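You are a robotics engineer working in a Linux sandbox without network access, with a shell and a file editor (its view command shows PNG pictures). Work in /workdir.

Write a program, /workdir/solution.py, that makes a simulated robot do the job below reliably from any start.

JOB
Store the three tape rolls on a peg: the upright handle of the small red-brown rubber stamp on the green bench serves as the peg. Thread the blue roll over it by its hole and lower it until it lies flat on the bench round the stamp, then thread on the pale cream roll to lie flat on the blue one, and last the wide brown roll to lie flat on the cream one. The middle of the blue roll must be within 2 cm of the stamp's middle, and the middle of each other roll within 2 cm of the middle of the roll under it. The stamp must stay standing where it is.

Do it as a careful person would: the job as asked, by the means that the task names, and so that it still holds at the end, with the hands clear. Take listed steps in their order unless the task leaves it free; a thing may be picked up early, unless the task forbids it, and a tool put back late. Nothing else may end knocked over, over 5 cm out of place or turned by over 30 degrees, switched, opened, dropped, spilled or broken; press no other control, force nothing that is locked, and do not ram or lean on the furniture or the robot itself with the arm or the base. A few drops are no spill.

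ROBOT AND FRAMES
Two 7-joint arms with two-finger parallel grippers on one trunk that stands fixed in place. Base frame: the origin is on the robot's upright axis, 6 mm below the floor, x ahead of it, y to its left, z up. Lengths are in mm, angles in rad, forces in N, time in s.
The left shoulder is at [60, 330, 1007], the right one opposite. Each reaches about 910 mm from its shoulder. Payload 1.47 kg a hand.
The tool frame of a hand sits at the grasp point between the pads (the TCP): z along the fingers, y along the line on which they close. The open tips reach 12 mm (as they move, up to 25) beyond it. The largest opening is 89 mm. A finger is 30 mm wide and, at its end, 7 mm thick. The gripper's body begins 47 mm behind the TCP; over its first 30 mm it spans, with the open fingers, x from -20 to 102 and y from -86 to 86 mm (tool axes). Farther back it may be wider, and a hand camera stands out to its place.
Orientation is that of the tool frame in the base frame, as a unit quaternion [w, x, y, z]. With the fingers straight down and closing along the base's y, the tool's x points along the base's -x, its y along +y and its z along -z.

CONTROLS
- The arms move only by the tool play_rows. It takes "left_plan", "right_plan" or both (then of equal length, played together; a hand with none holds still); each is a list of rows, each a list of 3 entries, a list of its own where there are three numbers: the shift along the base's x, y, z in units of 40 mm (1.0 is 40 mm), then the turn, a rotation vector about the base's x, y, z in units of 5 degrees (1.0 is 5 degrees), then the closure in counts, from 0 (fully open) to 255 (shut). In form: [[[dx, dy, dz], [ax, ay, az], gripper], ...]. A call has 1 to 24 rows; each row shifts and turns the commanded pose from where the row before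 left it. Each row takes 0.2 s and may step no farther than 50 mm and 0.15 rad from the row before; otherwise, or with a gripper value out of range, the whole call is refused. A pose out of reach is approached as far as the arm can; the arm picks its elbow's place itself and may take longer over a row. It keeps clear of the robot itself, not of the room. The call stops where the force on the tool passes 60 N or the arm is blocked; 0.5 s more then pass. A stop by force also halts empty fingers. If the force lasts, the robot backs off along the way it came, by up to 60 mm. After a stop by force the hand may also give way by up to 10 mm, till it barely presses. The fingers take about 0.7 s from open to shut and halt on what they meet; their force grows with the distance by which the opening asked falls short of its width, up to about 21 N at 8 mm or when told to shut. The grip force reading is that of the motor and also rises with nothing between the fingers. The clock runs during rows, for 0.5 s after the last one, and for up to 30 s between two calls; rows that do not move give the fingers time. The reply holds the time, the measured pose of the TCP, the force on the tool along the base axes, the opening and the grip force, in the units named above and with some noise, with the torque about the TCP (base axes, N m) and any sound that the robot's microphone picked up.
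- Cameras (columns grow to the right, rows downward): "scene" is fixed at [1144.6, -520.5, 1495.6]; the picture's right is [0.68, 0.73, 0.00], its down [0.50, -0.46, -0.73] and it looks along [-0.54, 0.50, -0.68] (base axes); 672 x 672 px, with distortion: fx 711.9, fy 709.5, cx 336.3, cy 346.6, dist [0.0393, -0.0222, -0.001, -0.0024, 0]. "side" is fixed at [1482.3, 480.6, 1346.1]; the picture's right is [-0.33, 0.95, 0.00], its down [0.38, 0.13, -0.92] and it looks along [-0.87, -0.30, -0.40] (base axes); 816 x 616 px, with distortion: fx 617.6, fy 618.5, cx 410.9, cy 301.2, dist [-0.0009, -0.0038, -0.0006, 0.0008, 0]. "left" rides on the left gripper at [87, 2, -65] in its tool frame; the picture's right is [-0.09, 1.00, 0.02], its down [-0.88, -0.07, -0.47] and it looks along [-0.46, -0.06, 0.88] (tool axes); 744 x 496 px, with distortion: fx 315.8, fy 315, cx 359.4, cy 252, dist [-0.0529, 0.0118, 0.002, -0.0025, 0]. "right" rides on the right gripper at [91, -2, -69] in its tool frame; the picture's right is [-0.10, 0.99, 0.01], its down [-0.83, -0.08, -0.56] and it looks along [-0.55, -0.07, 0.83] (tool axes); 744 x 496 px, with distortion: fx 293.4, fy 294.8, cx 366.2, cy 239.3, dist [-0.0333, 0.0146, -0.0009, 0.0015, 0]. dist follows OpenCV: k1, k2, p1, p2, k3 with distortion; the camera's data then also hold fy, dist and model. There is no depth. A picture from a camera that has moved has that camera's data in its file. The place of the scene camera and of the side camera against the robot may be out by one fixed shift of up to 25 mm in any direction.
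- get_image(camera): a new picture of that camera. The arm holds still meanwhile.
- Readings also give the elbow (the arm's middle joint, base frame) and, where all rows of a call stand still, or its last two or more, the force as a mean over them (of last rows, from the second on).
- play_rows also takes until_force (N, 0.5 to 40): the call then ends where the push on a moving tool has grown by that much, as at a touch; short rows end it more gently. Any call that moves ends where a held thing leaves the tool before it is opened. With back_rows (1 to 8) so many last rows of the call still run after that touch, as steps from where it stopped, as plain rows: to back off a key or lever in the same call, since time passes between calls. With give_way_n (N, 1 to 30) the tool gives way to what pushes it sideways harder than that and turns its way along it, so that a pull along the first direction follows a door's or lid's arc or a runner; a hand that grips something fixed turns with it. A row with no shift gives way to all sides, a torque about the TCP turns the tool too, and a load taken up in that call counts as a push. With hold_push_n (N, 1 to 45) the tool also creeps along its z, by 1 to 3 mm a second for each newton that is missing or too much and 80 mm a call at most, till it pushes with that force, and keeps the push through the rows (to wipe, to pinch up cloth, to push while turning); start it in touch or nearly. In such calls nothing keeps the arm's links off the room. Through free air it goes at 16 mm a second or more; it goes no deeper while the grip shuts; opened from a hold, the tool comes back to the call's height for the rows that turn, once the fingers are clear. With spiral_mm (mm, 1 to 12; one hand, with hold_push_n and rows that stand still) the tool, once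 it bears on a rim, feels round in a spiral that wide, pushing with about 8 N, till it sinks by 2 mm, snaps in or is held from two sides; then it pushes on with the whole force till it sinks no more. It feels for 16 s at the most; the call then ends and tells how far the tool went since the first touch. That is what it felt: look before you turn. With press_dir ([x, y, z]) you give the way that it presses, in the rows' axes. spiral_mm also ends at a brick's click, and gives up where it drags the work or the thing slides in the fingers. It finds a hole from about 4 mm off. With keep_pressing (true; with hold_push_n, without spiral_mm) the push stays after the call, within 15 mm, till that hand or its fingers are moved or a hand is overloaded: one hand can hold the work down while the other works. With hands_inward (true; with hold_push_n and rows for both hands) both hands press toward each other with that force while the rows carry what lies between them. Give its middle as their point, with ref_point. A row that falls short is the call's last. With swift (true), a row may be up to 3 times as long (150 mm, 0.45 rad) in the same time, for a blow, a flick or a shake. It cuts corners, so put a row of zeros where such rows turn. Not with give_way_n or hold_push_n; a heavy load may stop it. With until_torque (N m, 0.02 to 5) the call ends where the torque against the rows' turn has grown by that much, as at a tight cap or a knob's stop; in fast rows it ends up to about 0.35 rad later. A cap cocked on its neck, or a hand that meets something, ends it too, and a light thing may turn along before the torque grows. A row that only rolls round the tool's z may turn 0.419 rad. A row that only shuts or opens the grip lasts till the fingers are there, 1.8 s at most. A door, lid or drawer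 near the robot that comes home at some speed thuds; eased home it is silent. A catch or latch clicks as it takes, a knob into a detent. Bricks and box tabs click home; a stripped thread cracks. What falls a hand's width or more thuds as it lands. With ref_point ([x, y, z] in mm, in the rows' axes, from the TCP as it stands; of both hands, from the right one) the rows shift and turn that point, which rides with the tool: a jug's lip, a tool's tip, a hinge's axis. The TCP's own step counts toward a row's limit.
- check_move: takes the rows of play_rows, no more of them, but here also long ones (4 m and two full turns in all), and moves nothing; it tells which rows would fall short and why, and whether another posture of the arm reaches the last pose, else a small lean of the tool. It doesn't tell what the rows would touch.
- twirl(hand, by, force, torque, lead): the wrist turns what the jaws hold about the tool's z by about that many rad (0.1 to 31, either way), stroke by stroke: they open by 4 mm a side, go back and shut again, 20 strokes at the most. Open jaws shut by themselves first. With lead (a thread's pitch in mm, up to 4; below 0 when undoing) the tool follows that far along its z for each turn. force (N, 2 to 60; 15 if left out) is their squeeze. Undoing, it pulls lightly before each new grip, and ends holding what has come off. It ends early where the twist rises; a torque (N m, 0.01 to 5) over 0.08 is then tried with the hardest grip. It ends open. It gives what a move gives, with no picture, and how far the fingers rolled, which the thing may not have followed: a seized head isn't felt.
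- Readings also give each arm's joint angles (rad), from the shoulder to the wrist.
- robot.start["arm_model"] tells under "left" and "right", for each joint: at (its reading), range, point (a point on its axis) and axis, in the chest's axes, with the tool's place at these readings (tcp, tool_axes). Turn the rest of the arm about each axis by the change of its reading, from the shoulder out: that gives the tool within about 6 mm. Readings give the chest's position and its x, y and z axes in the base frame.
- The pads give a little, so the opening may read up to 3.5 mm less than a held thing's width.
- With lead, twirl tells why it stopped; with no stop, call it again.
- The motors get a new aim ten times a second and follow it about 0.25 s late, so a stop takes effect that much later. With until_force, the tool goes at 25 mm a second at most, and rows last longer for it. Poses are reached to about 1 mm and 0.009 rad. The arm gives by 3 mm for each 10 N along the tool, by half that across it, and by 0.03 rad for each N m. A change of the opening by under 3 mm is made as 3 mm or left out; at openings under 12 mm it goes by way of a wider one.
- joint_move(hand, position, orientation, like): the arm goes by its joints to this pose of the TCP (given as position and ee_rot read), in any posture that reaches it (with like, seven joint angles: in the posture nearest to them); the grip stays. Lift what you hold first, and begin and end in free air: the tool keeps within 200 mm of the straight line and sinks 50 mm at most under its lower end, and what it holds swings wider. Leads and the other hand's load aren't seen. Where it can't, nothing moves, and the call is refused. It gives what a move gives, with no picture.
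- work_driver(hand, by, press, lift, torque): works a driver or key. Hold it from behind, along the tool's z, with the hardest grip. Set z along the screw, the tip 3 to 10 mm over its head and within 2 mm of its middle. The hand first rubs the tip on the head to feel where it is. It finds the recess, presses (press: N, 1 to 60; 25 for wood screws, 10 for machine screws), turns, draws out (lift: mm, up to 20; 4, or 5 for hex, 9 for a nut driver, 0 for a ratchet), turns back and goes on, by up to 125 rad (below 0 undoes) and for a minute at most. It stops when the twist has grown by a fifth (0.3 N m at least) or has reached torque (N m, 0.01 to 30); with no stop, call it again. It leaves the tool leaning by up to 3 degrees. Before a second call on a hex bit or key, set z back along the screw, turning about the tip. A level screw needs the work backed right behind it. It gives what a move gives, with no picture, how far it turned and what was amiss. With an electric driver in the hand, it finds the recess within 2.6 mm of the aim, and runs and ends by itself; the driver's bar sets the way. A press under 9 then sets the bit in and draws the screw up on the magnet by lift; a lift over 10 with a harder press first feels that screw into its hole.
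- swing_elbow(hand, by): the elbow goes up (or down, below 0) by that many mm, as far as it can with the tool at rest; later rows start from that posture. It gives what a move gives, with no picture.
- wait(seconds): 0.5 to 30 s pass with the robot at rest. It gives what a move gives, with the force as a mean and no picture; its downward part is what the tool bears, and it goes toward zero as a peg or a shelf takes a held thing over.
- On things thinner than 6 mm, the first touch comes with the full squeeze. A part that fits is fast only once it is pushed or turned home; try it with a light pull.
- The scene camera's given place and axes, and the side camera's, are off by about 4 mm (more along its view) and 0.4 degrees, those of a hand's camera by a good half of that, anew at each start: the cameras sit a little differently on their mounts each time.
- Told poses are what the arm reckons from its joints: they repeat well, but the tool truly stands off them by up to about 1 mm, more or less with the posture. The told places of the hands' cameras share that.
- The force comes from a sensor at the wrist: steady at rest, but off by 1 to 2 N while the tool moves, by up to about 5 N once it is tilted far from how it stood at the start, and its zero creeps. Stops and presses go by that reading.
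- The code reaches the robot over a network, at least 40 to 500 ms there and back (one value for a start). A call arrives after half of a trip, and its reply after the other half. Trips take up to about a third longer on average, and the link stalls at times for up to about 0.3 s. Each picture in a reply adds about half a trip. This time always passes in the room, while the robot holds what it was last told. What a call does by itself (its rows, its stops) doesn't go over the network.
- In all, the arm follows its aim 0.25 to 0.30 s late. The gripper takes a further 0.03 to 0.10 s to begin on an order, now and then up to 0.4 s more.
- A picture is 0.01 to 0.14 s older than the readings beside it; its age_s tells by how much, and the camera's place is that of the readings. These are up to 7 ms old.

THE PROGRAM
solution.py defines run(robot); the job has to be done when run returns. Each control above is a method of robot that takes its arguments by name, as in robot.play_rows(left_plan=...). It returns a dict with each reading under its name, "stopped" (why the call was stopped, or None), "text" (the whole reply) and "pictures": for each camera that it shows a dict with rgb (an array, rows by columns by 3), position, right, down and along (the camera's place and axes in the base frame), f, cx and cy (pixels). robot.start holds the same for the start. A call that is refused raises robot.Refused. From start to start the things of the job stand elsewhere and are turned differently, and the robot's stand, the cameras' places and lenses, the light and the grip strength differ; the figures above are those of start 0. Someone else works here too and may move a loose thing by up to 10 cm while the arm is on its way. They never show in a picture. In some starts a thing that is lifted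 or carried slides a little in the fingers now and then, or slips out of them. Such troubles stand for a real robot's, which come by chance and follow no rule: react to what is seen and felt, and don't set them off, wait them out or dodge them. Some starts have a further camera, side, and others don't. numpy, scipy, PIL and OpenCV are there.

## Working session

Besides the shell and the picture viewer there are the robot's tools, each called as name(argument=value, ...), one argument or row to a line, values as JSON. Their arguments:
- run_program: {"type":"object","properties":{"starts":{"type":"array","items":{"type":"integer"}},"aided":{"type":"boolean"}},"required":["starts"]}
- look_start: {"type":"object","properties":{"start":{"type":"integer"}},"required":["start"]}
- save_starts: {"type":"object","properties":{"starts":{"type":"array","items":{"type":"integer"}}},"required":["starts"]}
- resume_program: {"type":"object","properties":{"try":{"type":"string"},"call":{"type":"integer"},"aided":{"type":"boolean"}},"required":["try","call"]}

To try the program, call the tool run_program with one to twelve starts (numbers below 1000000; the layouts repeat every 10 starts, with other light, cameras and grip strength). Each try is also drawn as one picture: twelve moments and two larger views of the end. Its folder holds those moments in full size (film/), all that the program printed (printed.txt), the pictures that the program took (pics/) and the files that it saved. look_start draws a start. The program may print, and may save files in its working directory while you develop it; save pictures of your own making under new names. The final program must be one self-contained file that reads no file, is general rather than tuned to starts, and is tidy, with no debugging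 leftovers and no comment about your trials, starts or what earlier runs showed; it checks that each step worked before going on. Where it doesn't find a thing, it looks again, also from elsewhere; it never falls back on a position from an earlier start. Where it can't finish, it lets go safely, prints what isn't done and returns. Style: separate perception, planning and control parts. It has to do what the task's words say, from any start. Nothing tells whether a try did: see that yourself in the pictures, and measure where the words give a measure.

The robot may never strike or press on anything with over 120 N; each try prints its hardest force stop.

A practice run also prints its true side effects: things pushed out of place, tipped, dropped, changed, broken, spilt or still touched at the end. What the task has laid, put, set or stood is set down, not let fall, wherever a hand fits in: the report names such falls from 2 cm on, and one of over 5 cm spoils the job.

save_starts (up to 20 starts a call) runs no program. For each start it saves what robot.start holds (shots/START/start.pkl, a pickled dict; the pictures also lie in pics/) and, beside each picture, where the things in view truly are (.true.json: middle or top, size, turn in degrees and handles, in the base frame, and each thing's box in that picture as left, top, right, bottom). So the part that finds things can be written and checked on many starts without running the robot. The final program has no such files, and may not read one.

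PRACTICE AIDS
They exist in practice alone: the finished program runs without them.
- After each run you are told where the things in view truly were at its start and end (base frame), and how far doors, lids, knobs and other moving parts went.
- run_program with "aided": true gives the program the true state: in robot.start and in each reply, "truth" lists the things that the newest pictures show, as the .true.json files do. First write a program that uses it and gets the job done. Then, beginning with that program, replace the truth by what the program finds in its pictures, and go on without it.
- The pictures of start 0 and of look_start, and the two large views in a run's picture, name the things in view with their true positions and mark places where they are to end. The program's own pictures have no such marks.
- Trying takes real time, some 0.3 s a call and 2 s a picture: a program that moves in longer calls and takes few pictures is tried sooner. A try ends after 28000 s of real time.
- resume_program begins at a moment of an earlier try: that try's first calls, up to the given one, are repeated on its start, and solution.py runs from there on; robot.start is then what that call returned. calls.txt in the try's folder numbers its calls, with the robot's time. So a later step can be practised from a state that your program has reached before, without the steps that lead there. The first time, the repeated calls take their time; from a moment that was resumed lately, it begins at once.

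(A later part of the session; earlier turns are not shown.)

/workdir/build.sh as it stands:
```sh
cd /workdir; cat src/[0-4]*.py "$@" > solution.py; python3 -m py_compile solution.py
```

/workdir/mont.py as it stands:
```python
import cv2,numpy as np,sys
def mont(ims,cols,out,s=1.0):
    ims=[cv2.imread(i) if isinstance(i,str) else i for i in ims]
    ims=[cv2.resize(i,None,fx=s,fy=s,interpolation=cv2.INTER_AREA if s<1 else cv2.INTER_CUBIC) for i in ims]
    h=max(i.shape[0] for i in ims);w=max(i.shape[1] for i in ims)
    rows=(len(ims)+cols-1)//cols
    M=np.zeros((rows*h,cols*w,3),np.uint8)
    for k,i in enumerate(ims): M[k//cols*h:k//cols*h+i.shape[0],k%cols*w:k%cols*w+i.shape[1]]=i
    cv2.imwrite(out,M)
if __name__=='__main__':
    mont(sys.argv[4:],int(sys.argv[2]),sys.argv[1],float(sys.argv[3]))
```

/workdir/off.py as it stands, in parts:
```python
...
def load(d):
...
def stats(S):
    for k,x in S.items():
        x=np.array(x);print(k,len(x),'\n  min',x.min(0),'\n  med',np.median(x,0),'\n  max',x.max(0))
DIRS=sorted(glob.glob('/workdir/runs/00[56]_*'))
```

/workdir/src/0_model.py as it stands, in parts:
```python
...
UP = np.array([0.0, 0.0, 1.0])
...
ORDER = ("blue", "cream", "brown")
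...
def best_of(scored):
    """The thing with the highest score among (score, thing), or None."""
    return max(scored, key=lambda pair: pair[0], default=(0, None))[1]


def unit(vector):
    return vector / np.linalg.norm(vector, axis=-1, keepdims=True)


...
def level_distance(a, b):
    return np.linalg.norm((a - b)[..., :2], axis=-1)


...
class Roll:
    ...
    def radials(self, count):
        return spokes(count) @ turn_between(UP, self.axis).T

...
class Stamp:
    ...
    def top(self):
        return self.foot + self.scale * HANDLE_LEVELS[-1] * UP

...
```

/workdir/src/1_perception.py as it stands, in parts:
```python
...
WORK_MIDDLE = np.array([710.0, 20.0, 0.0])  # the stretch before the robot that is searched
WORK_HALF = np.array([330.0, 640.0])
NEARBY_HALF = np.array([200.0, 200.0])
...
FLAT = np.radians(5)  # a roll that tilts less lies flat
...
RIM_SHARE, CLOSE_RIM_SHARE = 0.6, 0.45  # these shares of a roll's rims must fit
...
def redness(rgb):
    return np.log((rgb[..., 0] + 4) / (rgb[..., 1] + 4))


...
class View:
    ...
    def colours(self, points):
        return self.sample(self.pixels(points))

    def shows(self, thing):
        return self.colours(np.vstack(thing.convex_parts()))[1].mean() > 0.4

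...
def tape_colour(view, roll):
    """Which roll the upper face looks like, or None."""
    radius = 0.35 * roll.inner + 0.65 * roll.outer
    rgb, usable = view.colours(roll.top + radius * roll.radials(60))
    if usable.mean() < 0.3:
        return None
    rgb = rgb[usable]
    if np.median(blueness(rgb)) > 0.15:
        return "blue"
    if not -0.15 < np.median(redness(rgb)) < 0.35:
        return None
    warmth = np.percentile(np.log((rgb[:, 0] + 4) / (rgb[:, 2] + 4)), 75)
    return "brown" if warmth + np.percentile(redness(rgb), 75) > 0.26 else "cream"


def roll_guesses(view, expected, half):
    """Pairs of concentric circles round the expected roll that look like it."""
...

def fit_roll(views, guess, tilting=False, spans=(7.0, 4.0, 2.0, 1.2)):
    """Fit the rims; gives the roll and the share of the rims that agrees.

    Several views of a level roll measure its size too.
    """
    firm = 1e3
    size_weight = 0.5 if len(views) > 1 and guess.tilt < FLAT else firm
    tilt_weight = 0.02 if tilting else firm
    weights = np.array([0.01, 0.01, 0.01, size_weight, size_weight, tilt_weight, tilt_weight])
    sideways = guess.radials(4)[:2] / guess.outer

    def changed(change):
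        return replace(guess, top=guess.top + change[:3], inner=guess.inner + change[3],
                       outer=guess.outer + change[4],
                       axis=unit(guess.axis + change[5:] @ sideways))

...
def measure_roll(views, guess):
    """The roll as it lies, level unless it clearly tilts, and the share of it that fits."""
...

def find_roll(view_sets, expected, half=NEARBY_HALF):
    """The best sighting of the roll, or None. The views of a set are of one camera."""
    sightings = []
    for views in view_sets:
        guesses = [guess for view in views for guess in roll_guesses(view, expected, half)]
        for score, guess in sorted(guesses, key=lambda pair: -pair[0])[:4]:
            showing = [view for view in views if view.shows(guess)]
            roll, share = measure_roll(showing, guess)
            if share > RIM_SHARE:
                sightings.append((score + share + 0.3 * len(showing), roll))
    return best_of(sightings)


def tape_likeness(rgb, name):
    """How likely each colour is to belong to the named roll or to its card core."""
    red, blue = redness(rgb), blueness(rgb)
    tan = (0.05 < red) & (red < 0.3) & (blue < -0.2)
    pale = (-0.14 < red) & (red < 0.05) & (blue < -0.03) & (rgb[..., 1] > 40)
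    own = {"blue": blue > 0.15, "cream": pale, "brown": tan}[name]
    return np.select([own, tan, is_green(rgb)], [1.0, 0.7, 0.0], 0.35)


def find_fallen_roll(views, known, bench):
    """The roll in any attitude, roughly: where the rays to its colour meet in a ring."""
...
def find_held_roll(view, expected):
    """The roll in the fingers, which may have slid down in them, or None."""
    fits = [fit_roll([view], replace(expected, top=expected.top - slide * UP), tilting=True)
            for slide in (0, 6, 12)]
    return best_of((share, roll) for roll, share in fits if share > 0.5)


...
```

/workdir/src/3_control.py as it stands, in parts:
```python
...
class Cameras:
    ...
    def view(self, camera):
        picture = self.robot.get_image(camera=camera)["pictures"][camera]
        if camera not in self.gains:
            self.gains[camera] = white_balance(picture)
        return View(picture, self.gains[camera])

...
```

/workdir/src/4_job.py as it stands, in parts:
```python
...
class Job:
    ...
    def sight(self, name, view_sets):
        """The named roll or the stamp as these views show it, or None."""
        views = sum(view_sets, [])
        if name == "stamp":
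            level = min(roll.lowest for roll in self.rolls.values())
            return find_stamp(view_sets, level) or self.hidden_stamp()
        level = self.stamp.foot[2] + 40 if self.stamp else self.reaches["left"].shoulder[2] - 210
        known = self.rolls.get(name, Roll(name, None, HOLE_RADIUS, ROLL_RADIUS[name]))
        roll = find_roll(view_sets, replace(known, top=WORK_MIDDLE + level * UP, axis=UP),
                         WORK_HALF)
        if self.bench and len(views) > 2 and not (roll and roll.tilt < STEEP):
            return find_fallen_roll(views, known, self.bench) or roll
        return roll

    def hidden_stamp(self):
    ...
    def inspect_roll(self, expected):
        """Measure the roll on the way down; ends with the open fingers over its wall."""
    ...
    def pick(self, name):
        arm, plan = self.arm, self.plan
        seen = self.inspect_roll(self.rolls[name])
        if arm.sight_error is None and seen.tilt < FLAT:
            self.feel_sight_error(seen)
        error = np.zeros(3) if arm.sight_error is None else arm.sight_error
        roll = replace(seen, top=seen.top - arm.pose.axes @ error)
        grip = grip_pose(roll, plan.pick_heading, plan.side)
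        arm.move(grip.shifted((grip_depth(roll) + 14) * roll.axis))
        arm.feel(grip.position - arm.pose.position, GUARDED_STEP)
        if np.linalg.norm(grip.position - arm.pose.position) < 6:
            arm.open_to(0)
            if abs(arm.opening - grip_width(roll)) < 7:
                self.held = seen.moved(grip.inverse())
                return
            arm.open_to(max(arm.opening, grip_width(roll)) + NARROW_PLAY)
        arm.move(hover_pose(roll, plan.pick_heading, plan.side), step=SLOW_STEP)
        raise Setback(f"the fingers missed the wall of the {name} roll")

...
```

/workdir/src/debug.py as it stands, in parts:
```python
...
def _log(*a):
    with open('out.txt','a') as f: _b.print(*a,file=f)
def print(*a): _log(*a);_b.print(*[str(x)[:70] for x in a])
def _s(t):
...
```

```bash
cd /workdir && cat > t9.py <<'E'
from off import *
import mont
ims=[]
for s,name in((15,'blue'),(16,'brown'),(24,'brown'),(20,'blue'),(17,'brown'),(22,'blue')):
    L=load(f'runs/011_start{s}');n=0
    idx=[i for i,e in enumerate(L) if e['tag']=='inspect_roll']
    print(s,'tags',''.join(e['tag'][8] if e['tag'].startswith('inspect') else e['tag'][0].upper() for e in L)[:120])
    for i in idx:
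        e=L[i];T=e['T'][name]
        if level_distance(T.top,e['pos'])>130: continue
        v=e['view']
        if L[i-1]['tag']!='inspect_roll':
            g=roll_guesses(v,T,NEARBY_HALF)
            r,sh=measure_roll([v],T)
            print(' far',i,[(round(float(a),2),b.top-T.top) for a,b in g],tape_colour(v,T),r.top-T.top,round(sh,2))
        else:
            r,sh=measure_roll([L[i-1]['view'],v],T);print(' near',i,r.top-T.top,r.inner,r.outer,round(sh,2))
        n+=1
        if n<=2: ims.append(e['f'])
        if n>=5:break
mont.mont(ims,3,'v/a.png',0.7)
E
python3 t9.py
```

```text
15 tags SSSSssrSSSSssrSSSSssrSSSSssrSSSSssrSSSSssrSSSSssrSSSSssrSSSSssrSSSSssrSSSSssrSSSSssrSSSSssrrSSSSssrSSSSssrSSSSssrSSSSssr
 far 6 [(0.73, array([-2.81,  3.65,  5.6 ]))] blue [-1.83  3.24  1.81] 0.99
 far 13 [(0.74, array([-2.52,  3.77,  5.65]))] blue [-2.24  2.75  1.56] 1.0
 far 20 [(0.74, array([-3.37,  3.28,  5.68]))] blue [-2.53  2.49  2.02] 0.99
 far 27 [(0.74, array([-2.5 ,  3.79,  5.67]))] blue [-2.27  2.79  1.85] 0.99
 far 34 [(0.73, array([-2.82,  5.61,  5.68]))] blue [-1.57  3.22  1.88] 1.0
16 tags SSSSssrrrCCCSSSSssrrrCCCSSSSssrSSSSssrSSSSssrSSSSssrSSSSssrSSSSssrSSSSssrSSSSssrSSSSssrSSSSssrSSSSssrSSSSssrSSSSssrSSSSs
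 far 30 [(0.71, array([-1.14,  3.51,  5.25]))] brown [0.18 1.6  2.29] 0.97
 far 37 [(0.72, array([ 0.68, -0.94, -3.23]))] brown [-0.6   1.58  2.24] 0.97
 far 44 [(0.71, array([-1.61,  3.05,  5.33]))] brown [-0.58  1.69  2.26] 0.98
 far 51 [(0.71, array([-1.11,  3.53,  5.35]))] brown [0.25 1.41 2.45] 0.97
 far 58 [(0.72, array([-0.54,  3.76,  5.31]))] brown [-0.14  1.72  2.16] 0.97
24 tags SSSSssrSSSSssrrrCCCSSSSssrrCCCSSSSssrSSSSssrSSSSssrSSSSssrSSSSssrSSSSssrSSSSssrSSSSssrSSSSssrSSSSssrSSSSssrSSSSssrSSSSss
 far 6 [] None [0. 0. 0.] 0.0
 far 36 [(0.73, array([-1.14,  3.25,  5.16]))] brown [-0.4   2.05  4.36] 1.0
 far 43 [(0.68, array([-3.42,  2.8 ,  5.27]))] brown [-1.16  1.63  4.44] 0.96
 far 50 [(0.7, array([-1.17,  1.38,  5.28]))] brown [-1.73  1.6   4.7 ] 1.0
 far 57 [(0.73, array([-1.12,  3.25,  5.25]))] brown [-0.4   2.13  4.46] 1.0
20 tags SSSSssrSSSSssrSSSSssrSSSSssrSSSSssrSSSSssrSSSSssrSSSSssrSSSSssrSSSSssrSSSSssrSSSSssrSSSSssrSSSSssrSSSSssrSSSSssrSSSSssrr
 far 6 [(0.75, array([ 1.16, -0.21,  5.77]))] blue [1.16 0.06 6.61] 1.0
 far 13 [(0.74, array([ 1.51, -0.12,  5.7 ]))] blue [1.03 0.54 6.47] 1.0
 far 20 [(0.74, array([ 0.65, -0.62,  5.72]))] blue [0.76 0.78 6.37] 0.98
 far 27 [(0.72, array([-1.32,  2.52,  5.73]))] blue [-1.61  1.72  3.39] 1.0
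 far 34 [(0.74, array([ 1.18, -0.21,  5.74]))] blue [1.17 0.08 6.72] 0.99
17 tags SSSSssrrrCCCSSSSssrrCCCSSSSssrSSSSssrSSSSssrrCCCssSSSS
 far 29 [(0.75, array([ 0.68,  1.11, -3.16]))] brown [-0.89  2.46  0.62] 1.0
 far 36 [(0.74, array([-1.72,  0.96, -3.12]))] brown [-1.3   1.97  0.52] 1.0
 far 43 [(0.75, array([-1.13,  0.49,  5.05]))] brown [-0.18  0.68  3.53] 1.0
 near 44 [0.05 0.98 2.58] 37.58027478823926 51.893242329104226 0.99
22 tags SSSSssrSSSSssrrrCCCSSSSssrrSSSSssrrCCCSSSSssrrrCCCssSSSS
 far 6 [(0.74, array([-0.97,  1.55,  5.91]))] blue [-0.87  1.56  5.29] 0.97
 far 13 [(0.74, array([-1.52,  0.89,  5.82]))] blue [-1.99  1.13  3.97] 0.98
 near 14 [-1.35  1.5   2.2 ] 37.552562690767566 56.44420011212375 0.98
 near 15 [-4.26  3.28 12.94] 35.21794838841728 52.745316773274894 0.96
```

View /workdir/v/a.png

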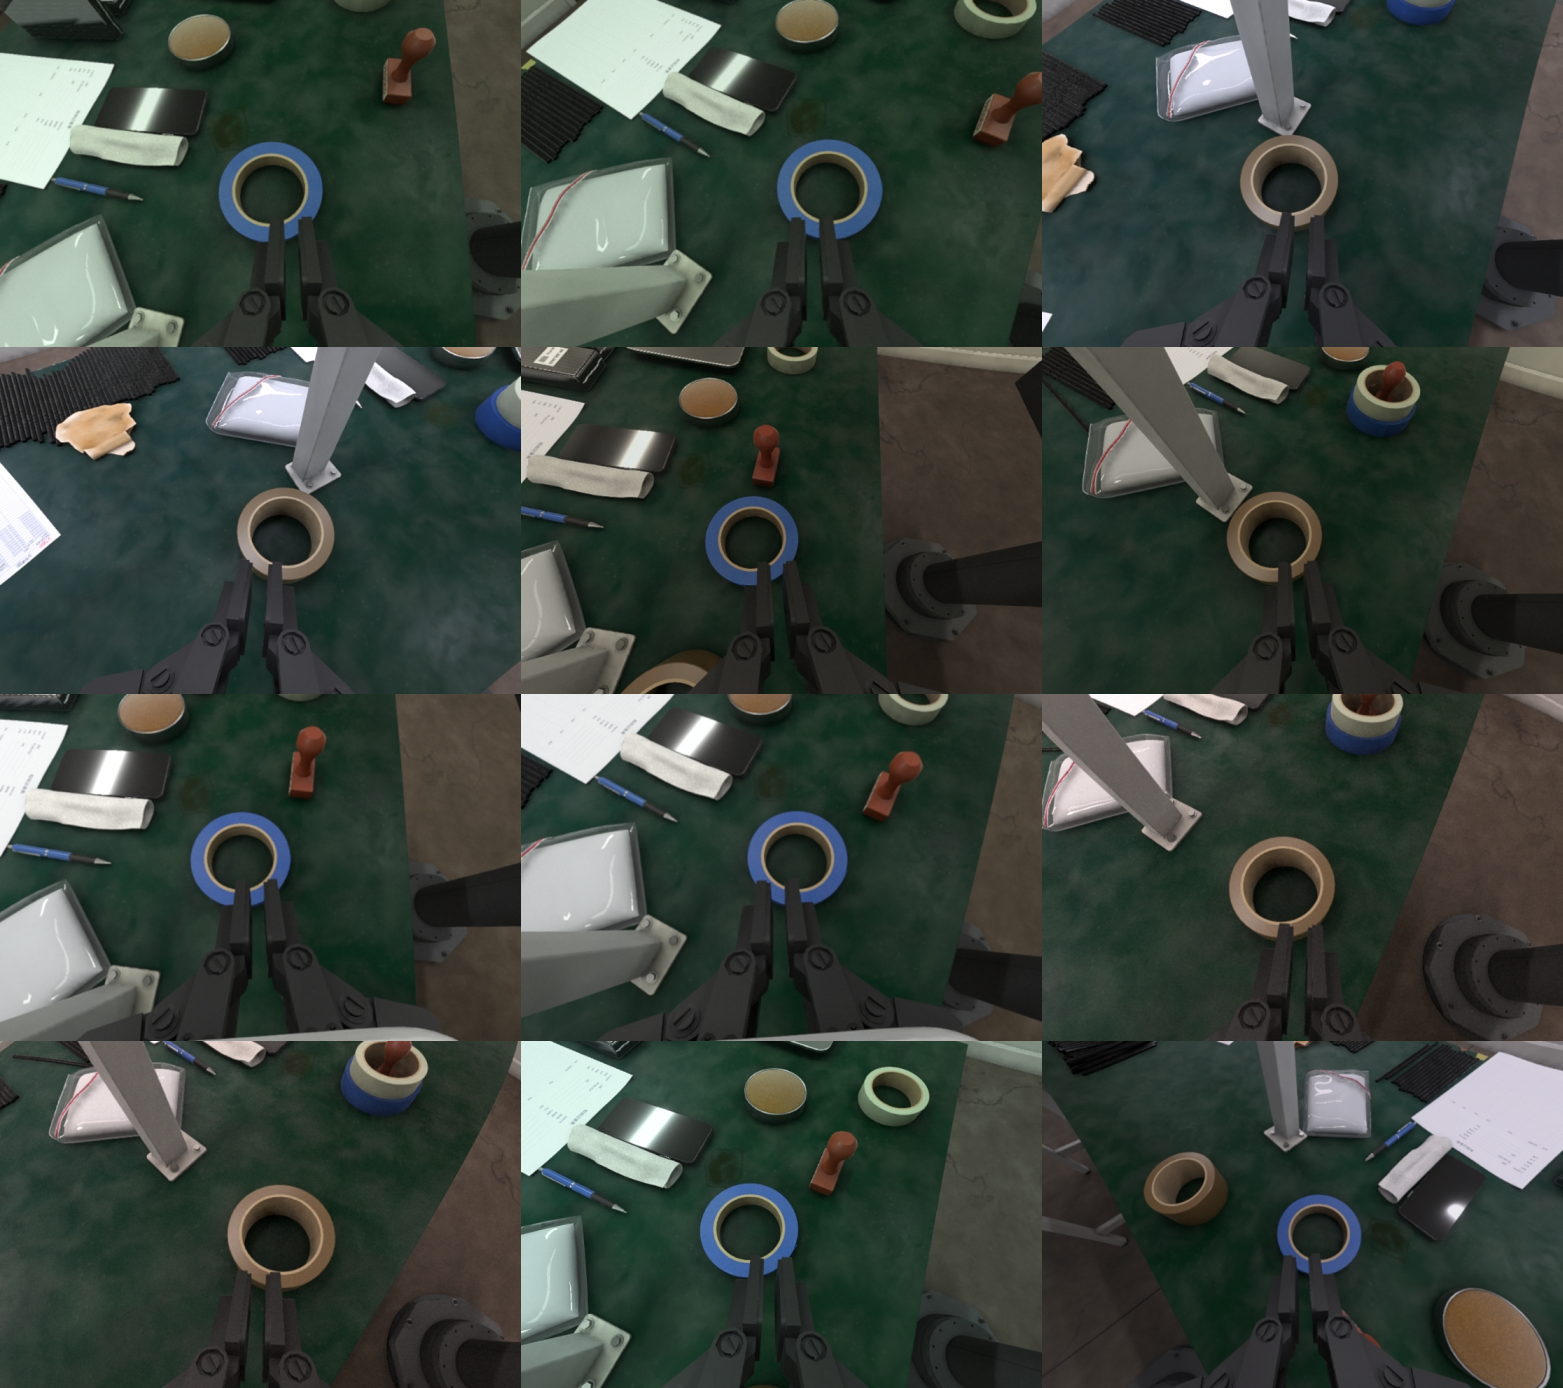

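```bash
cd /workdir && cat > t10.py <<'E'
from off import *
import mont
rows=[]
def feats(v,roll):
    radius = 0.35 * roll.inner + 0.65 * roll.outer
    rad=roll.radials(60)
    rgb, usable = v.colours(roll.top + radius * rad)
    if usable.mean()<0.3: return None
    rgb=rgb[usable]
    w=np.log((rgb[:, 0] + 4) / (rgb[:, 2] + 4));r=redness(rgb)
    f=[np.percentile(w,75)+np.percentile(r,75)]
    pts=roll.top-12*roll.axis+roll.outer*rad
    sh=np.sum(unit(v.position-pts)*rad,axis=1)>0.2
    rgb2,u=v.colours(pts);rgb2=rgb2[sh&u]
    f.append(np.median(np.log((rgb2[:, 0] + 4) / (rgb2[:, 2] + 4))+redness(rgb2)) if len(rgb2)>5 else np.nan)
    f+= [np.percentile(r,75),np.percentile(w,75)]
    f.append(np.median(redness(rgb2)) if len(rgb2)>5 else np.nan)
    return f
S={}
for d in sorted(glob.glob('runs/009_*')+glob.glob('runs/01[01]_*')+DIRS):
    L=load(d)[:45]
    for i,e in enumerate(L):
        if e['tag'] not in('survey','search'): continue
        for n in('cream','brown'):
            if n in e['T'] and e['truth'][n].get('tilt',0)<3 and min(level_distance(e['T'][n].top,t.top) for m,t in e['T'].items() if m!=n)>100:
                r,sh=fit_roll([e['view']],e['T'][n])
                if sh<0.6: continue
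                f=feats(e['view'],r)
                if f: rows.append((d[5:],i,e['hand'],n,np.linalg.norm(r.top-e['cam']),f))
pickle.dump(rows,open('/tmp/rows.pkl','wb'))
for n in('cream','brown'):
    F=np.array([r[5] for r in rows if r[3]==n]);print(n,len(F));print(np.nanpercentile(F,[0,1,5,50,95,99,100],axis=0))
for r in sorted([r for r in rows if r[3]=='brown'],key=lambda r:r[5][0])[:8]: print(r[:4],round(r[4]),np.array(r[5]))
for r in sorted([r for r in rows if r[3]=='cream'],key=lambda r:-r[5][0])[:8]: print(r[:4],round(r[4]),np.array(r[5]))
L=load('runs/011_start13');mont.mont([e['f'] for e in L[-4:]],2,'v/a.png',0.9)
E
python3 t10.py
```

```text
cream 281
[[-0.07 -0.1  -0.06 -0.01 -0.12]
 [-0.05 -0.06 -0.06  0.   -0.09]
 [-0.01 -0.03 -0.05  0.02 -0.09]
 [ 0.05  0.02 -0.03  0.07 -0.07]
 [ 0.11  0.1  -0.02  0.13 -0.04]
 [ 0.13  0.11 -0.01  0.15 -0.04]
 [ 0.13  0.11 -0.01  0.15 -0.04]]
brown 344
[[0.19 0.57 0.06 0.13 0.13]
 [0.26 0.61 0.09 0.17 0.14]
 [0.36 0.66 0.11 0.25 0.15]
 [0.55 0.78 0.16 0.39 0.19]
 [0.7  0.97 0.19 0.51 0.22]
 [0.8  1.   0.23 0.57 0.24]
 [0.81 1.02 0.23 0.57 0.25]]
('011_start13', 1, 'right', 'brown') 788 [0.19 0.71 0.06 0.13 0.19]
('011_start13', 15, 'right', 'brown') 787 [0.2  0.75 0.06 0.13 0.18]
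('011_start13', 14, 'right', 'brown') 649 [0.24 0.77 0.08 0.16 0.19]
('011_start13', 0, 'right', 'brown') 648 [0.24 0.73 0.08 0.17 0.2 ]
('011_start15', 9, 'right', 'brown') 610 [0.28 0.71 0.1  0.19 0.2 ]
('011_start15', 37, 'right', 'brown') 611 [0.28 0.7  0.1  0.19 0.2 ]
('011_start15', 16, 'right', 'brown') 608 [0.29 0.7  0.1  0.19 0.2 ]
('011_start15', 23, 'right', 'brown') 608 [0.29 0.7  0.1  0.18 0.2 ]
('011_start21', 1, 'left', 'cream') 694 [ 0.13  0.06 -0.01  0.15 -0.07]
('011_start21', 13, 'left', 'cream') 695 [ 0.13  0.06 -0.01  0.15 -0.07]
('011_start21', 12, 'left', 'cream') 577 [ 0.13  0.06 -0.02  0.15 -0.07]
('011_start21', 0, 'left', 'cream') 578 [ 0.13  0.06 -0.02  0.15 -0.08]
('010_start1', 1, 'left', 'cream') 692 [ 0.11  0.11 -0.01  0.13 -0.04]
('010_start1', 0, 'left', 'cream') 574 [ 0.11  0.11 -0.02  0.13 -0.04]
('011_start24', 8, 'left', 'cream') 821 [ 0.11  0.11 -0.02  0.13 -0.05]
('010_start1', 12, 'left', 'cream') 574 [ 0.11  0.09 -0.02  0.13 -0.04]
```

View /workdir/v/a.png

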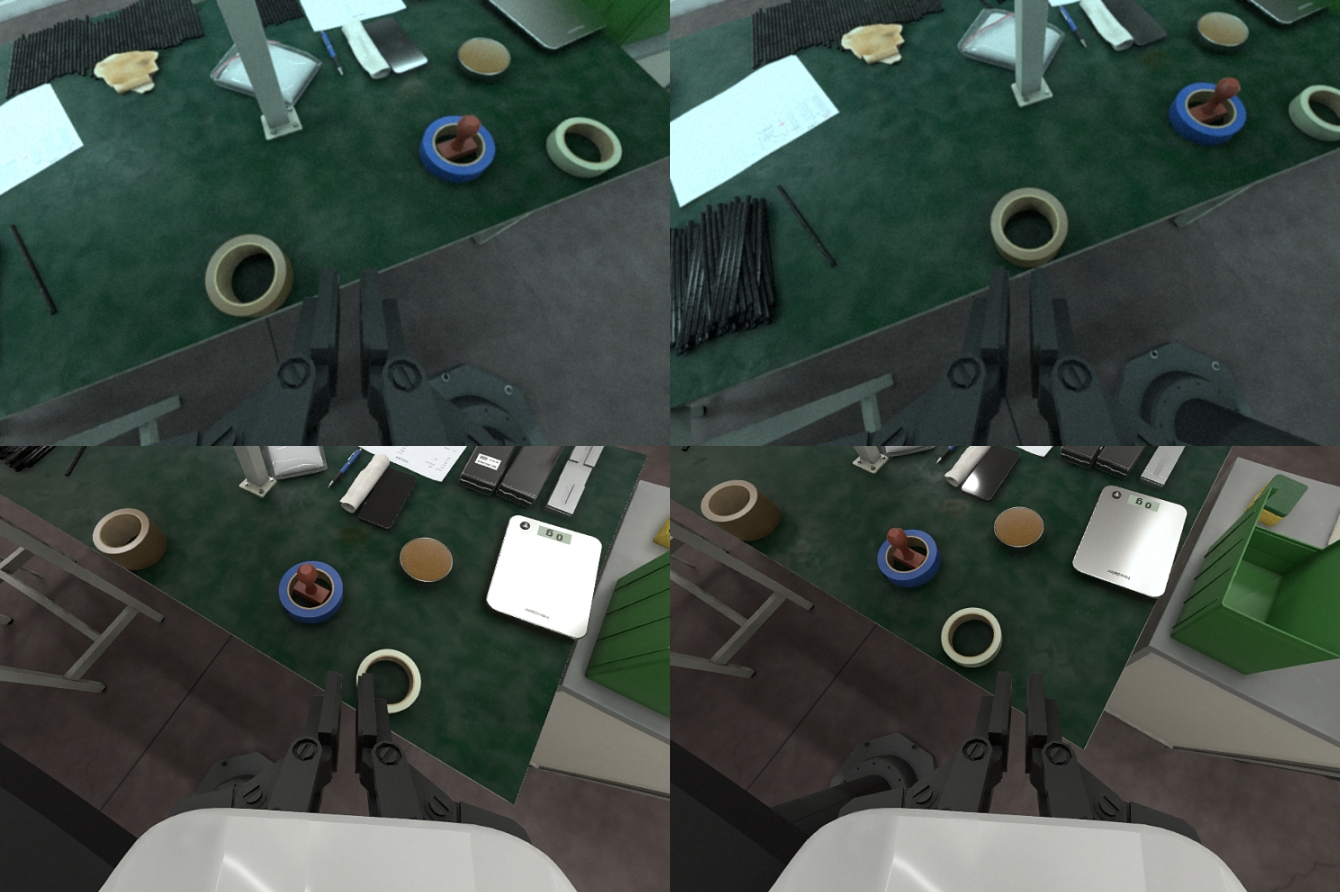

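```bash
cd /workdir && python3 - <<'E'
p='src/1_perception.py';s=open(p).read()
s=s.replace('''    """Which roll the upper face looks like, or None."""
    radius = 0.35 * roll.inner + 0.65 * roll.outer
    rgb, usable = view.colours(roll.top + radius * roll.radials(60))
''','''    """Which roll it looks like, or None. Glare may bleach the face, so the wall counts twice."""
    radials = roll.radials(60)
    face = roll.top + (0.35 * roll.inner + 0.65 * roll.outer) * radials
    wall = roll.top - 12 * roll.axis + roll.outer * radials
    wall = wall[np.sum(unit(view.position - wall) * radials, axis=1) > 0.3]
    rgb, usable = view.colours(np.vstack([face, wall, wall]))
''')
s=s.replace('''def fit_roll(views, guess, tilting=False, spans=(7.0, 4.0, 2.0, 1.2)):
    """Fit the rims; gives the roll and the share of the rims that agrees.

    Several views of a level roll measure its size too.
    """
    firm = 1e3
    size_weight = 0.5 if len(views) > 1 and guess.tilt < FLAT else firm
''','''def fit_roll(views, guess, tilting=False, sizing=True, spans=(7.0, 4.0, 2.0, 1.2)):
    """Fit the rims; gives the roll and the share of the rims that agrees."""
    firm = 1e3
    size_weight = 0.5 if sizing and guess.tilt < FLAT else firm
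''')
s=s.replace('''    fits = [fit_roll([view], replace(expected, top=expected.top - slide * UP), tilting=True)
            for slide in (0, 6, 12)]
''','''    guesses = [replace(expected, top=expected.top - slide * UP) for slide in (0, 6, 12)]
    fits = [fit_roll([view], guess, tilting=True, sizing=False) for guess in guesses]
''')
open(p,'w').write(s)
p='src/4_job.py';s=open(p).read()
s=s.replace('''            return find_fallen_roll(views, known, self.bench) or roll
        return roll
''','''            roll = find_fallen_roll(views, known, self.bench) or roll
        return roll and replace(known, top=roll.top, axis=roll.axis)
''')
s=s.replace("        seen = self.inspect_roll(self.rolls[name])\n","        seen = self.rolls[name] = self.inspect_roll(self.rolls[name])\n")
open(p,'w').write(s)
E
grep -n "" runs/011_start20/out.txt | sed -n '95,175p' | sed 's/stamp\[[^]]*\] yaw[^ ]* s[^ ]* blue\[[^]]*\] r[^ ]* tilt0.0//; s/TRUE blue[^t]*t0//' | cut -c1-200
```

```text
95:check_hold blue[673.4 -37.9 898. ] r37.8/56.6 tilt0.4 20.8
96:lower 447.6 False [ 0.8 -0.6 32.4]
97:check_hold blue[674.4 -38.5 829.1] r37.8/56.6 tilt0.0 20.8
98:lower 453.5 True [ 0.1 -0.1  0.1]
99:survey 77 ['blue']  cream[ 693.1 -233.9  795.4] r37.2/50.5 tilt0.0 brown[595.7 309.6 819.6] r37.2/52.2 tilt0.0 
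100:    cream[693.0, -238.0, 778.0]t0 brown[595.0, 308.0, 790.0]t0 stamp[673.0, -38.0, 805.0]t0y90.0
101:choose_plan True left 1 -80 -90 28.0 [673.9 -38.1 796.4]
102:inspect_stack stamp[673.9 -38.1 770.1] yaw90.2 s1.02 [673.9 -38.1 795.4]
103:inspect_roll cream[ 694.  -237.8  794.1] r37.7/50.4 tilt0.0
104:pick 489.7 [ 651.5 -239.9  801.6] 14.8 [ 0.  -0.   3.8]
105:check_hold cream[ 694.9 -238.9  895.5] r37.7/50.4 tilt2.0 14.8
106:check_hold cream[675.  -39.4 889.1] r37.7/50.4 tilt0.9 11.6
107:lower 499.0 False [ 0.4 -0.3 13.2]
108:check_hold cream[674.2 -37.7 832.8] r37.7/50.4 tilt0.4 11.6
109:lower 502.9 True [-0.2  0.1  1.4]
110:survey 80 ['blue', 'cream']  cream[673.9 -38.1 819.6] r37.7/50.4 tilt0.0 brown[595.8 309.5 818.6] r37.1/52.2 tilt0.0 
111:    cream[673.0, -38.0, 803.0]t0 brown[595.0, 308.0, 790.0]t0 stamp[673.0, -38.0, 805.0]t0y90.0
112:choose_plan True left -1 -60 -80 28.0 [673.9 -38.1 819.6]
113:inspect_stack stamp[673.9 -38.6 768.8] yaw90.2 s1.02 [673.9 -38.6 818.2]
114:inspect_roll brown[596.  308.6 819. ] r37.4/51.7 tilt0.0
115:pick 538.1 [630.1 332.9 820.8] 20.0 [-0.   0.   3.8]
116:check_hold brown[597.  308.5 918.7] r37.4/51.7 tilt2.3 20.0
117:Setback: stopped in row 10 (left hand): the held thing left the tool; the commanded pose is now the measured one
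118:survey 84 ['blue', 'cream']  cream[673.9 -38.6 818.2] r37.7/50.4 tilt0.0 brown[636.7 118.6 817.5] r36.9/52.5 tilt0.0 
119:    cream[673.0, -38.0, 803.0]t0 brown[635.0, 118.0, 790.0]t0 stamp[673.0, -38.0, 805.0]t0y90.0
120:choose_plan True left 1 -80 -90 28.0 [673.9 -38.6 818.2]
121:inspect_stack stamp[674.4 -39.1 769.9] yaw90.2 s1.02 [674.4 -39.1 819.3]
122:Setback: the brown roll is not seen where it was
123:survey 87 ['blue', 'cream']  cream[674.4 -39.1 819.3] r37.7/50.4 tilt0.0 brown[636.9 118.9 818.6] r37.0/52.5 tilt0.0 
124:    cream[673.0, -38.0, 803.0]t0 brown[635.0, 118.0, 790.0]t0 stamp[673.0, -38.0, 805.0]t0y90.0
125:choose_plan True left -1 -70 -80 28.0 [674.4 -39.1 819.3]
126:inspect_stack stamp[673.9 -38.6 769.3] yaw90.2 s1.02 [673.9 -38.6 818.8]
127:Setback: the brown roll is not seen where it was
128:survey 90 ['blue', 'cream']  cream[673.9 -38.6 818.8] r37.7/50.4 tilt0.0 brown[637.2 118.5 818.1] r37.0/52.6 tilt0.0 
129:    cream[673.0, -38.0, 803.0]t0 brown[635.0, 118.0, 790.0]t0 stamp[673.0, -38.0, 805.0]t0y90.0
130:choose_plan True right -1 100 90 28.0 [673.9 -38.6 818.8]
131:inspect_stack stamp[671.4 -35.6 766.1] yaw90.2 s1.02 [671.4 -35.6 815.6]
132:Setback: the brown roll is not seen where it was
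133:survey 93 ['blue', 'cream']  cream[671.4 -35.6 815.6] r37.7/50.4 tilt0.0 brown[636.7 118.7 814.8] r36.9/52.4 tilt0.0 
134:    cream[673.0, -38.0, 803.0]t0 brown[635.0, 118.0, 790.0]t0 stamp[673.0, -38.0, 805.0]t0y90.0
135:choose_plan True right 1 90 70 28.0 [671.4 -35.6 815.6]
136:inspect_stack stamp[671.9 -35.6 767.3] yaw90.2 s1.02 [671.9 -35.6 816.8]
137:Setback: the brown roll is not seen where it was
138:survey 96 ['blue', 'cream']  cream[671.9 -35.6 816.8] r37.7/50.4 tilt0.0 brown[637.  118.5 816.1] r37.0/52.5 tilt0.0 
139:    cream[673.0, -38.0, 803.0]t0 brown[635.0, 118.0, 790.0]t0 stamp[673.0, -38.0, 805.0]t0y90.0
140:choose_plan True right -1 80 70 28.0 [671.9 -35.6 816.8]
141:inspect_stack stamp[672.4 -35.6 767. ] yaw90.2 s1.02 [672.4 -35.6 816.4]
142:Setback: the brown roll is not seen where it was
143:survey 99 ['blue', 'cream']  cream[672.4 -35.6 816.4] r37.7/50.4 tilt0.0 brown[636.4 119.2 815.6] r36.9/52.4 tilt0.0 
144:    cream[673.0, -38.0, 803.0]t0 brown[635.0, 118.0, 790.0]t0 stamp[673.0, -38.0, 805.0]t0y90.0
145:choose_plan True left 1 -60 -70 28.0 [672.4 -35.6 816.4]
146:inspect_stack stamp[674.4 -37.6 770.7] yaw90.2 s1.02 [674.4 -37.6 820.2]
147:inspect_roll brown[636.9 118.2 817.8] r37.7/52.2 tilt0.0
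148:pick 678.7 [598.1 101.5 820.2] 20.4 [0.  0.  3.8]
149:check_hold brown[638.1 117.7 920.7] r37.7/52.2 tilt1.9 20.4
150:Setback: stopped in row 7 (left hand): the held thing left the tool; the commanded pose is now the measured one
151:survey 102 ['blue', 'cream']  cream[674.4 -37.6 820.2] r37.7/50.4 tilt0.0 brown[674.  -38.6 816.8] r37.2/50.7 tilt0.0 
152:    cream[673.0, -39.0, 803.0]t0 brown[609.0, 37.0, 818.0]t90 stamp[672.0, -37.0, 805.0]t0y90.0
153:choose_plan True right 1 60 70 7.0 [674.4 -37.6 820.2]
154:Setback: the brown roll is not seen where it was
155:survey 104 ['blue', 'cream']  cream[674.4 -37.6 820.2] r37.7/50.4 tilt0.0 brown[674.5 -39.3 816.1] r37.3/50.8 tilt0.0 
156:    cream[673.0, -39.0, 803.0]t0 brown[609.0, 37.0, 818.0]t90 stamp[672.0, -37.0, 805.0]t0y90.0
157:choose_plan True right 1 80 70 7.0 [674.4 -37.6 820.2]
158:Setback: the brown roll is not seen where it was
159:survey 106 ['blue', 'cream']  cream[674.4 -37.6 820.2] r37.7/50.4 tilt0.0 brown[674.  -38.4 817. ] r37.2/50.7 tilt0.0 
160:    cream[673.0, -39.0, 803.0]t0 brown[609.0, 37.0, 818.0]t90 stamp[672.0, -37.0, 805.0]t0y90.0
161:choose_plan True right 1 60 50 7.0 [674.4 -37.6 820.2]
162:Setback: the brown roll is not seen where it was
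163:survey 108 ['blue', 'cream']  cream[674.4 -37.6 820.2] r37.7/50.4 tilt0.0 brown[674.5 -39.1 816.1] r37.3/50.8 tilt0.0 
164:    cream[673.0, -39.0, 803.0]t0 brown[609.0, 37.0, 818.0]t90 stamp[672.0, -37.0, 805.0]t0y90.0
165:choose_plan True right 1 80 70 7.0 [674.4 -37.6 820.2]
166:Setback: the brown roll is not seen where it was
167:Not done: too many setbacks. Not on the peg: brown.
```

```bash
cd /workdir && python3 - <<'E'
p='src/1_perception.py';s=open(p).read()
a=s.index('def find_roll(');b=s.index('def tape_likeness')
s=s[:a]+'''def find_roll(view_sets, expected, half=NEARBY_HALF, others=()):
    """The best sighting of the roll that is none of the others, or None.

    The views of a set are of one camera.
    """
    sightings = []
    for views in view_sets:
        guesses = [guess for view in views for guess in roll_guesses(view, expected, half)]
        for score, guess in sorted(guesses, key=lambda pair: -pair[0])[:4]:
            showing = [view for view in views if view.shows(guess)]
            roll, share = measure_roll(showing, guess)
            colours = [tape_colour(view, roll) for view in sum(view_sets, [])]
            votes = sum(1 if colour == roll.name else -1 for colour in colours if colour)
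            if share > RIM_SHARE and votes >= 0 and all(
                    np.linalg.norm(roll.top - other.top) > roll.height / 2 for other in others):
                sightings.append((score + share + 0.3 * len(showing) + 0.1 * votes, roll))
    return best_of(sightings)


'''+s[b:]
open(p,'w').write(s)
p='src/4_job.py';s=open(p).read()
s=s.replace('''        roll = find_roll(view_sets, replace(known, top=WORK_MIDDLE + level * UP, axis=UP),
                         WORK_HALF)
''','''        roll = find_roll(view_sets, replace(known, top=WORK_MIDDLE + level * UP, axis=UP),
                         WORK_HALF, [self.rolls[other] for other in self.stacked if other != name])
''')
open(p,'w').write(s)
E
cat > t11.py <<'E'
from off import *
# regression: survey sightings and close looks on all logged runs
bad=0;S={}
ds=sorted(glob.glob(sys.argv[1]))
for d in ds:
    L=load(d);prev=None;seenkeys=set()
    for i in range(len(L)-3):
        if all(e['tag']=='survey' for e in L[i:i+4]) and (i==0 or L[i-1]['tag']!='survey'):
            T=L[i+3]['T'];key=tuple(np.round(np.hstack([t.top for t in T.values()])/8))
            if key in seenkeys: continue
            seenkeys.add(key)
            vs=[[e['view'] for e in L[i:i+2]],[e['view'] for e in L[i+2:i+4]]]
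            st=[n for n in ORDER if level_distance(T[n].top,T['stamp'].top)<10]
            for n in ORDER:
                if n in st[:-1]: continue
                r=find_roll(vs,replace(T[n],top=WORK_MIDDLE+800*UP),WORK_HALF,[T[m] for m in st if m!=n])
                tilt=L[i+3]['truth'][n]['tilt']
                if r is None or level_distance(r.top,T[n].top)>10 or abs(r.top[2]-T[n].top[2])>14 or tilt>5: print(d,i,n,'tilt',tilt,None if r is None else (r.top-T[n].top,np.degrees(r.tilt).round()))
                else: S.setdefault(n,[]).append(r.top-T[n].top)
stats(S)
E
python3 t11.py 'runs/011_start1*' > /tmp/a.txt & python3 t11.py 'runs/011_start2*' > /tmp/b.txt; wait; cat /tmp/a.txt /tmp/b.txt; sh build.sh src/debug.py
```

```text
blue 12 
  min [-5.01 -1.23 -5.89] 
  med [ 0.8   1.11 -0.08] 
  max [5.76 4.88 8.07]
cream 16 
  min [-1.52 -1.04 -5.21] 
  med [0.52 1.48 3.97] 
  max [3.51 2.57 9.58]
brown 19 
  min [-5.67 -3.55 -7.3 ] 
  med [-0.98  1.32  1.49] 
  max [5.12 7.65 8.76]
runs/011_start20 197 brown tilt 90 None
blue 14 
  min [-4.03 -2.97  1.14] 
  med [-1.77  0.64  4.55] 
  max [1.9  2.47 7.46]
cream 24 
  min [-3.41 -2.23 -1.69] 
  med [-1.1   2.37  3.31] 
  max [ 2.08  4.13 10.97]
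brown 27 
  min [-4.33 -3.89  0.16] 
  med [-0.74 -0.41  4.23] 
  max [2.73 1.62 5.84]
```

```bash
cd /workdir && python3 - <<'E'
p='src/debug.py';s=open(p).read()
s=s.replace("def print(*a): _log(*a);_b.print(*[str(x)[:70] for x in a])","""_sb={}
def print(t):
    _log(t)
    if t.startswith('Setback'):
        k='slip' if 'left the tool' in t else t[9:60];_sb[k]=_sb.get(k,0)+1
    else: _b.print(t[:4] if t.startswith('Done') else t[:90],_sb or '')""")
open(p,'w').write(s)
E
sh build.sh src/debug.py
```

```text
(no output)
```

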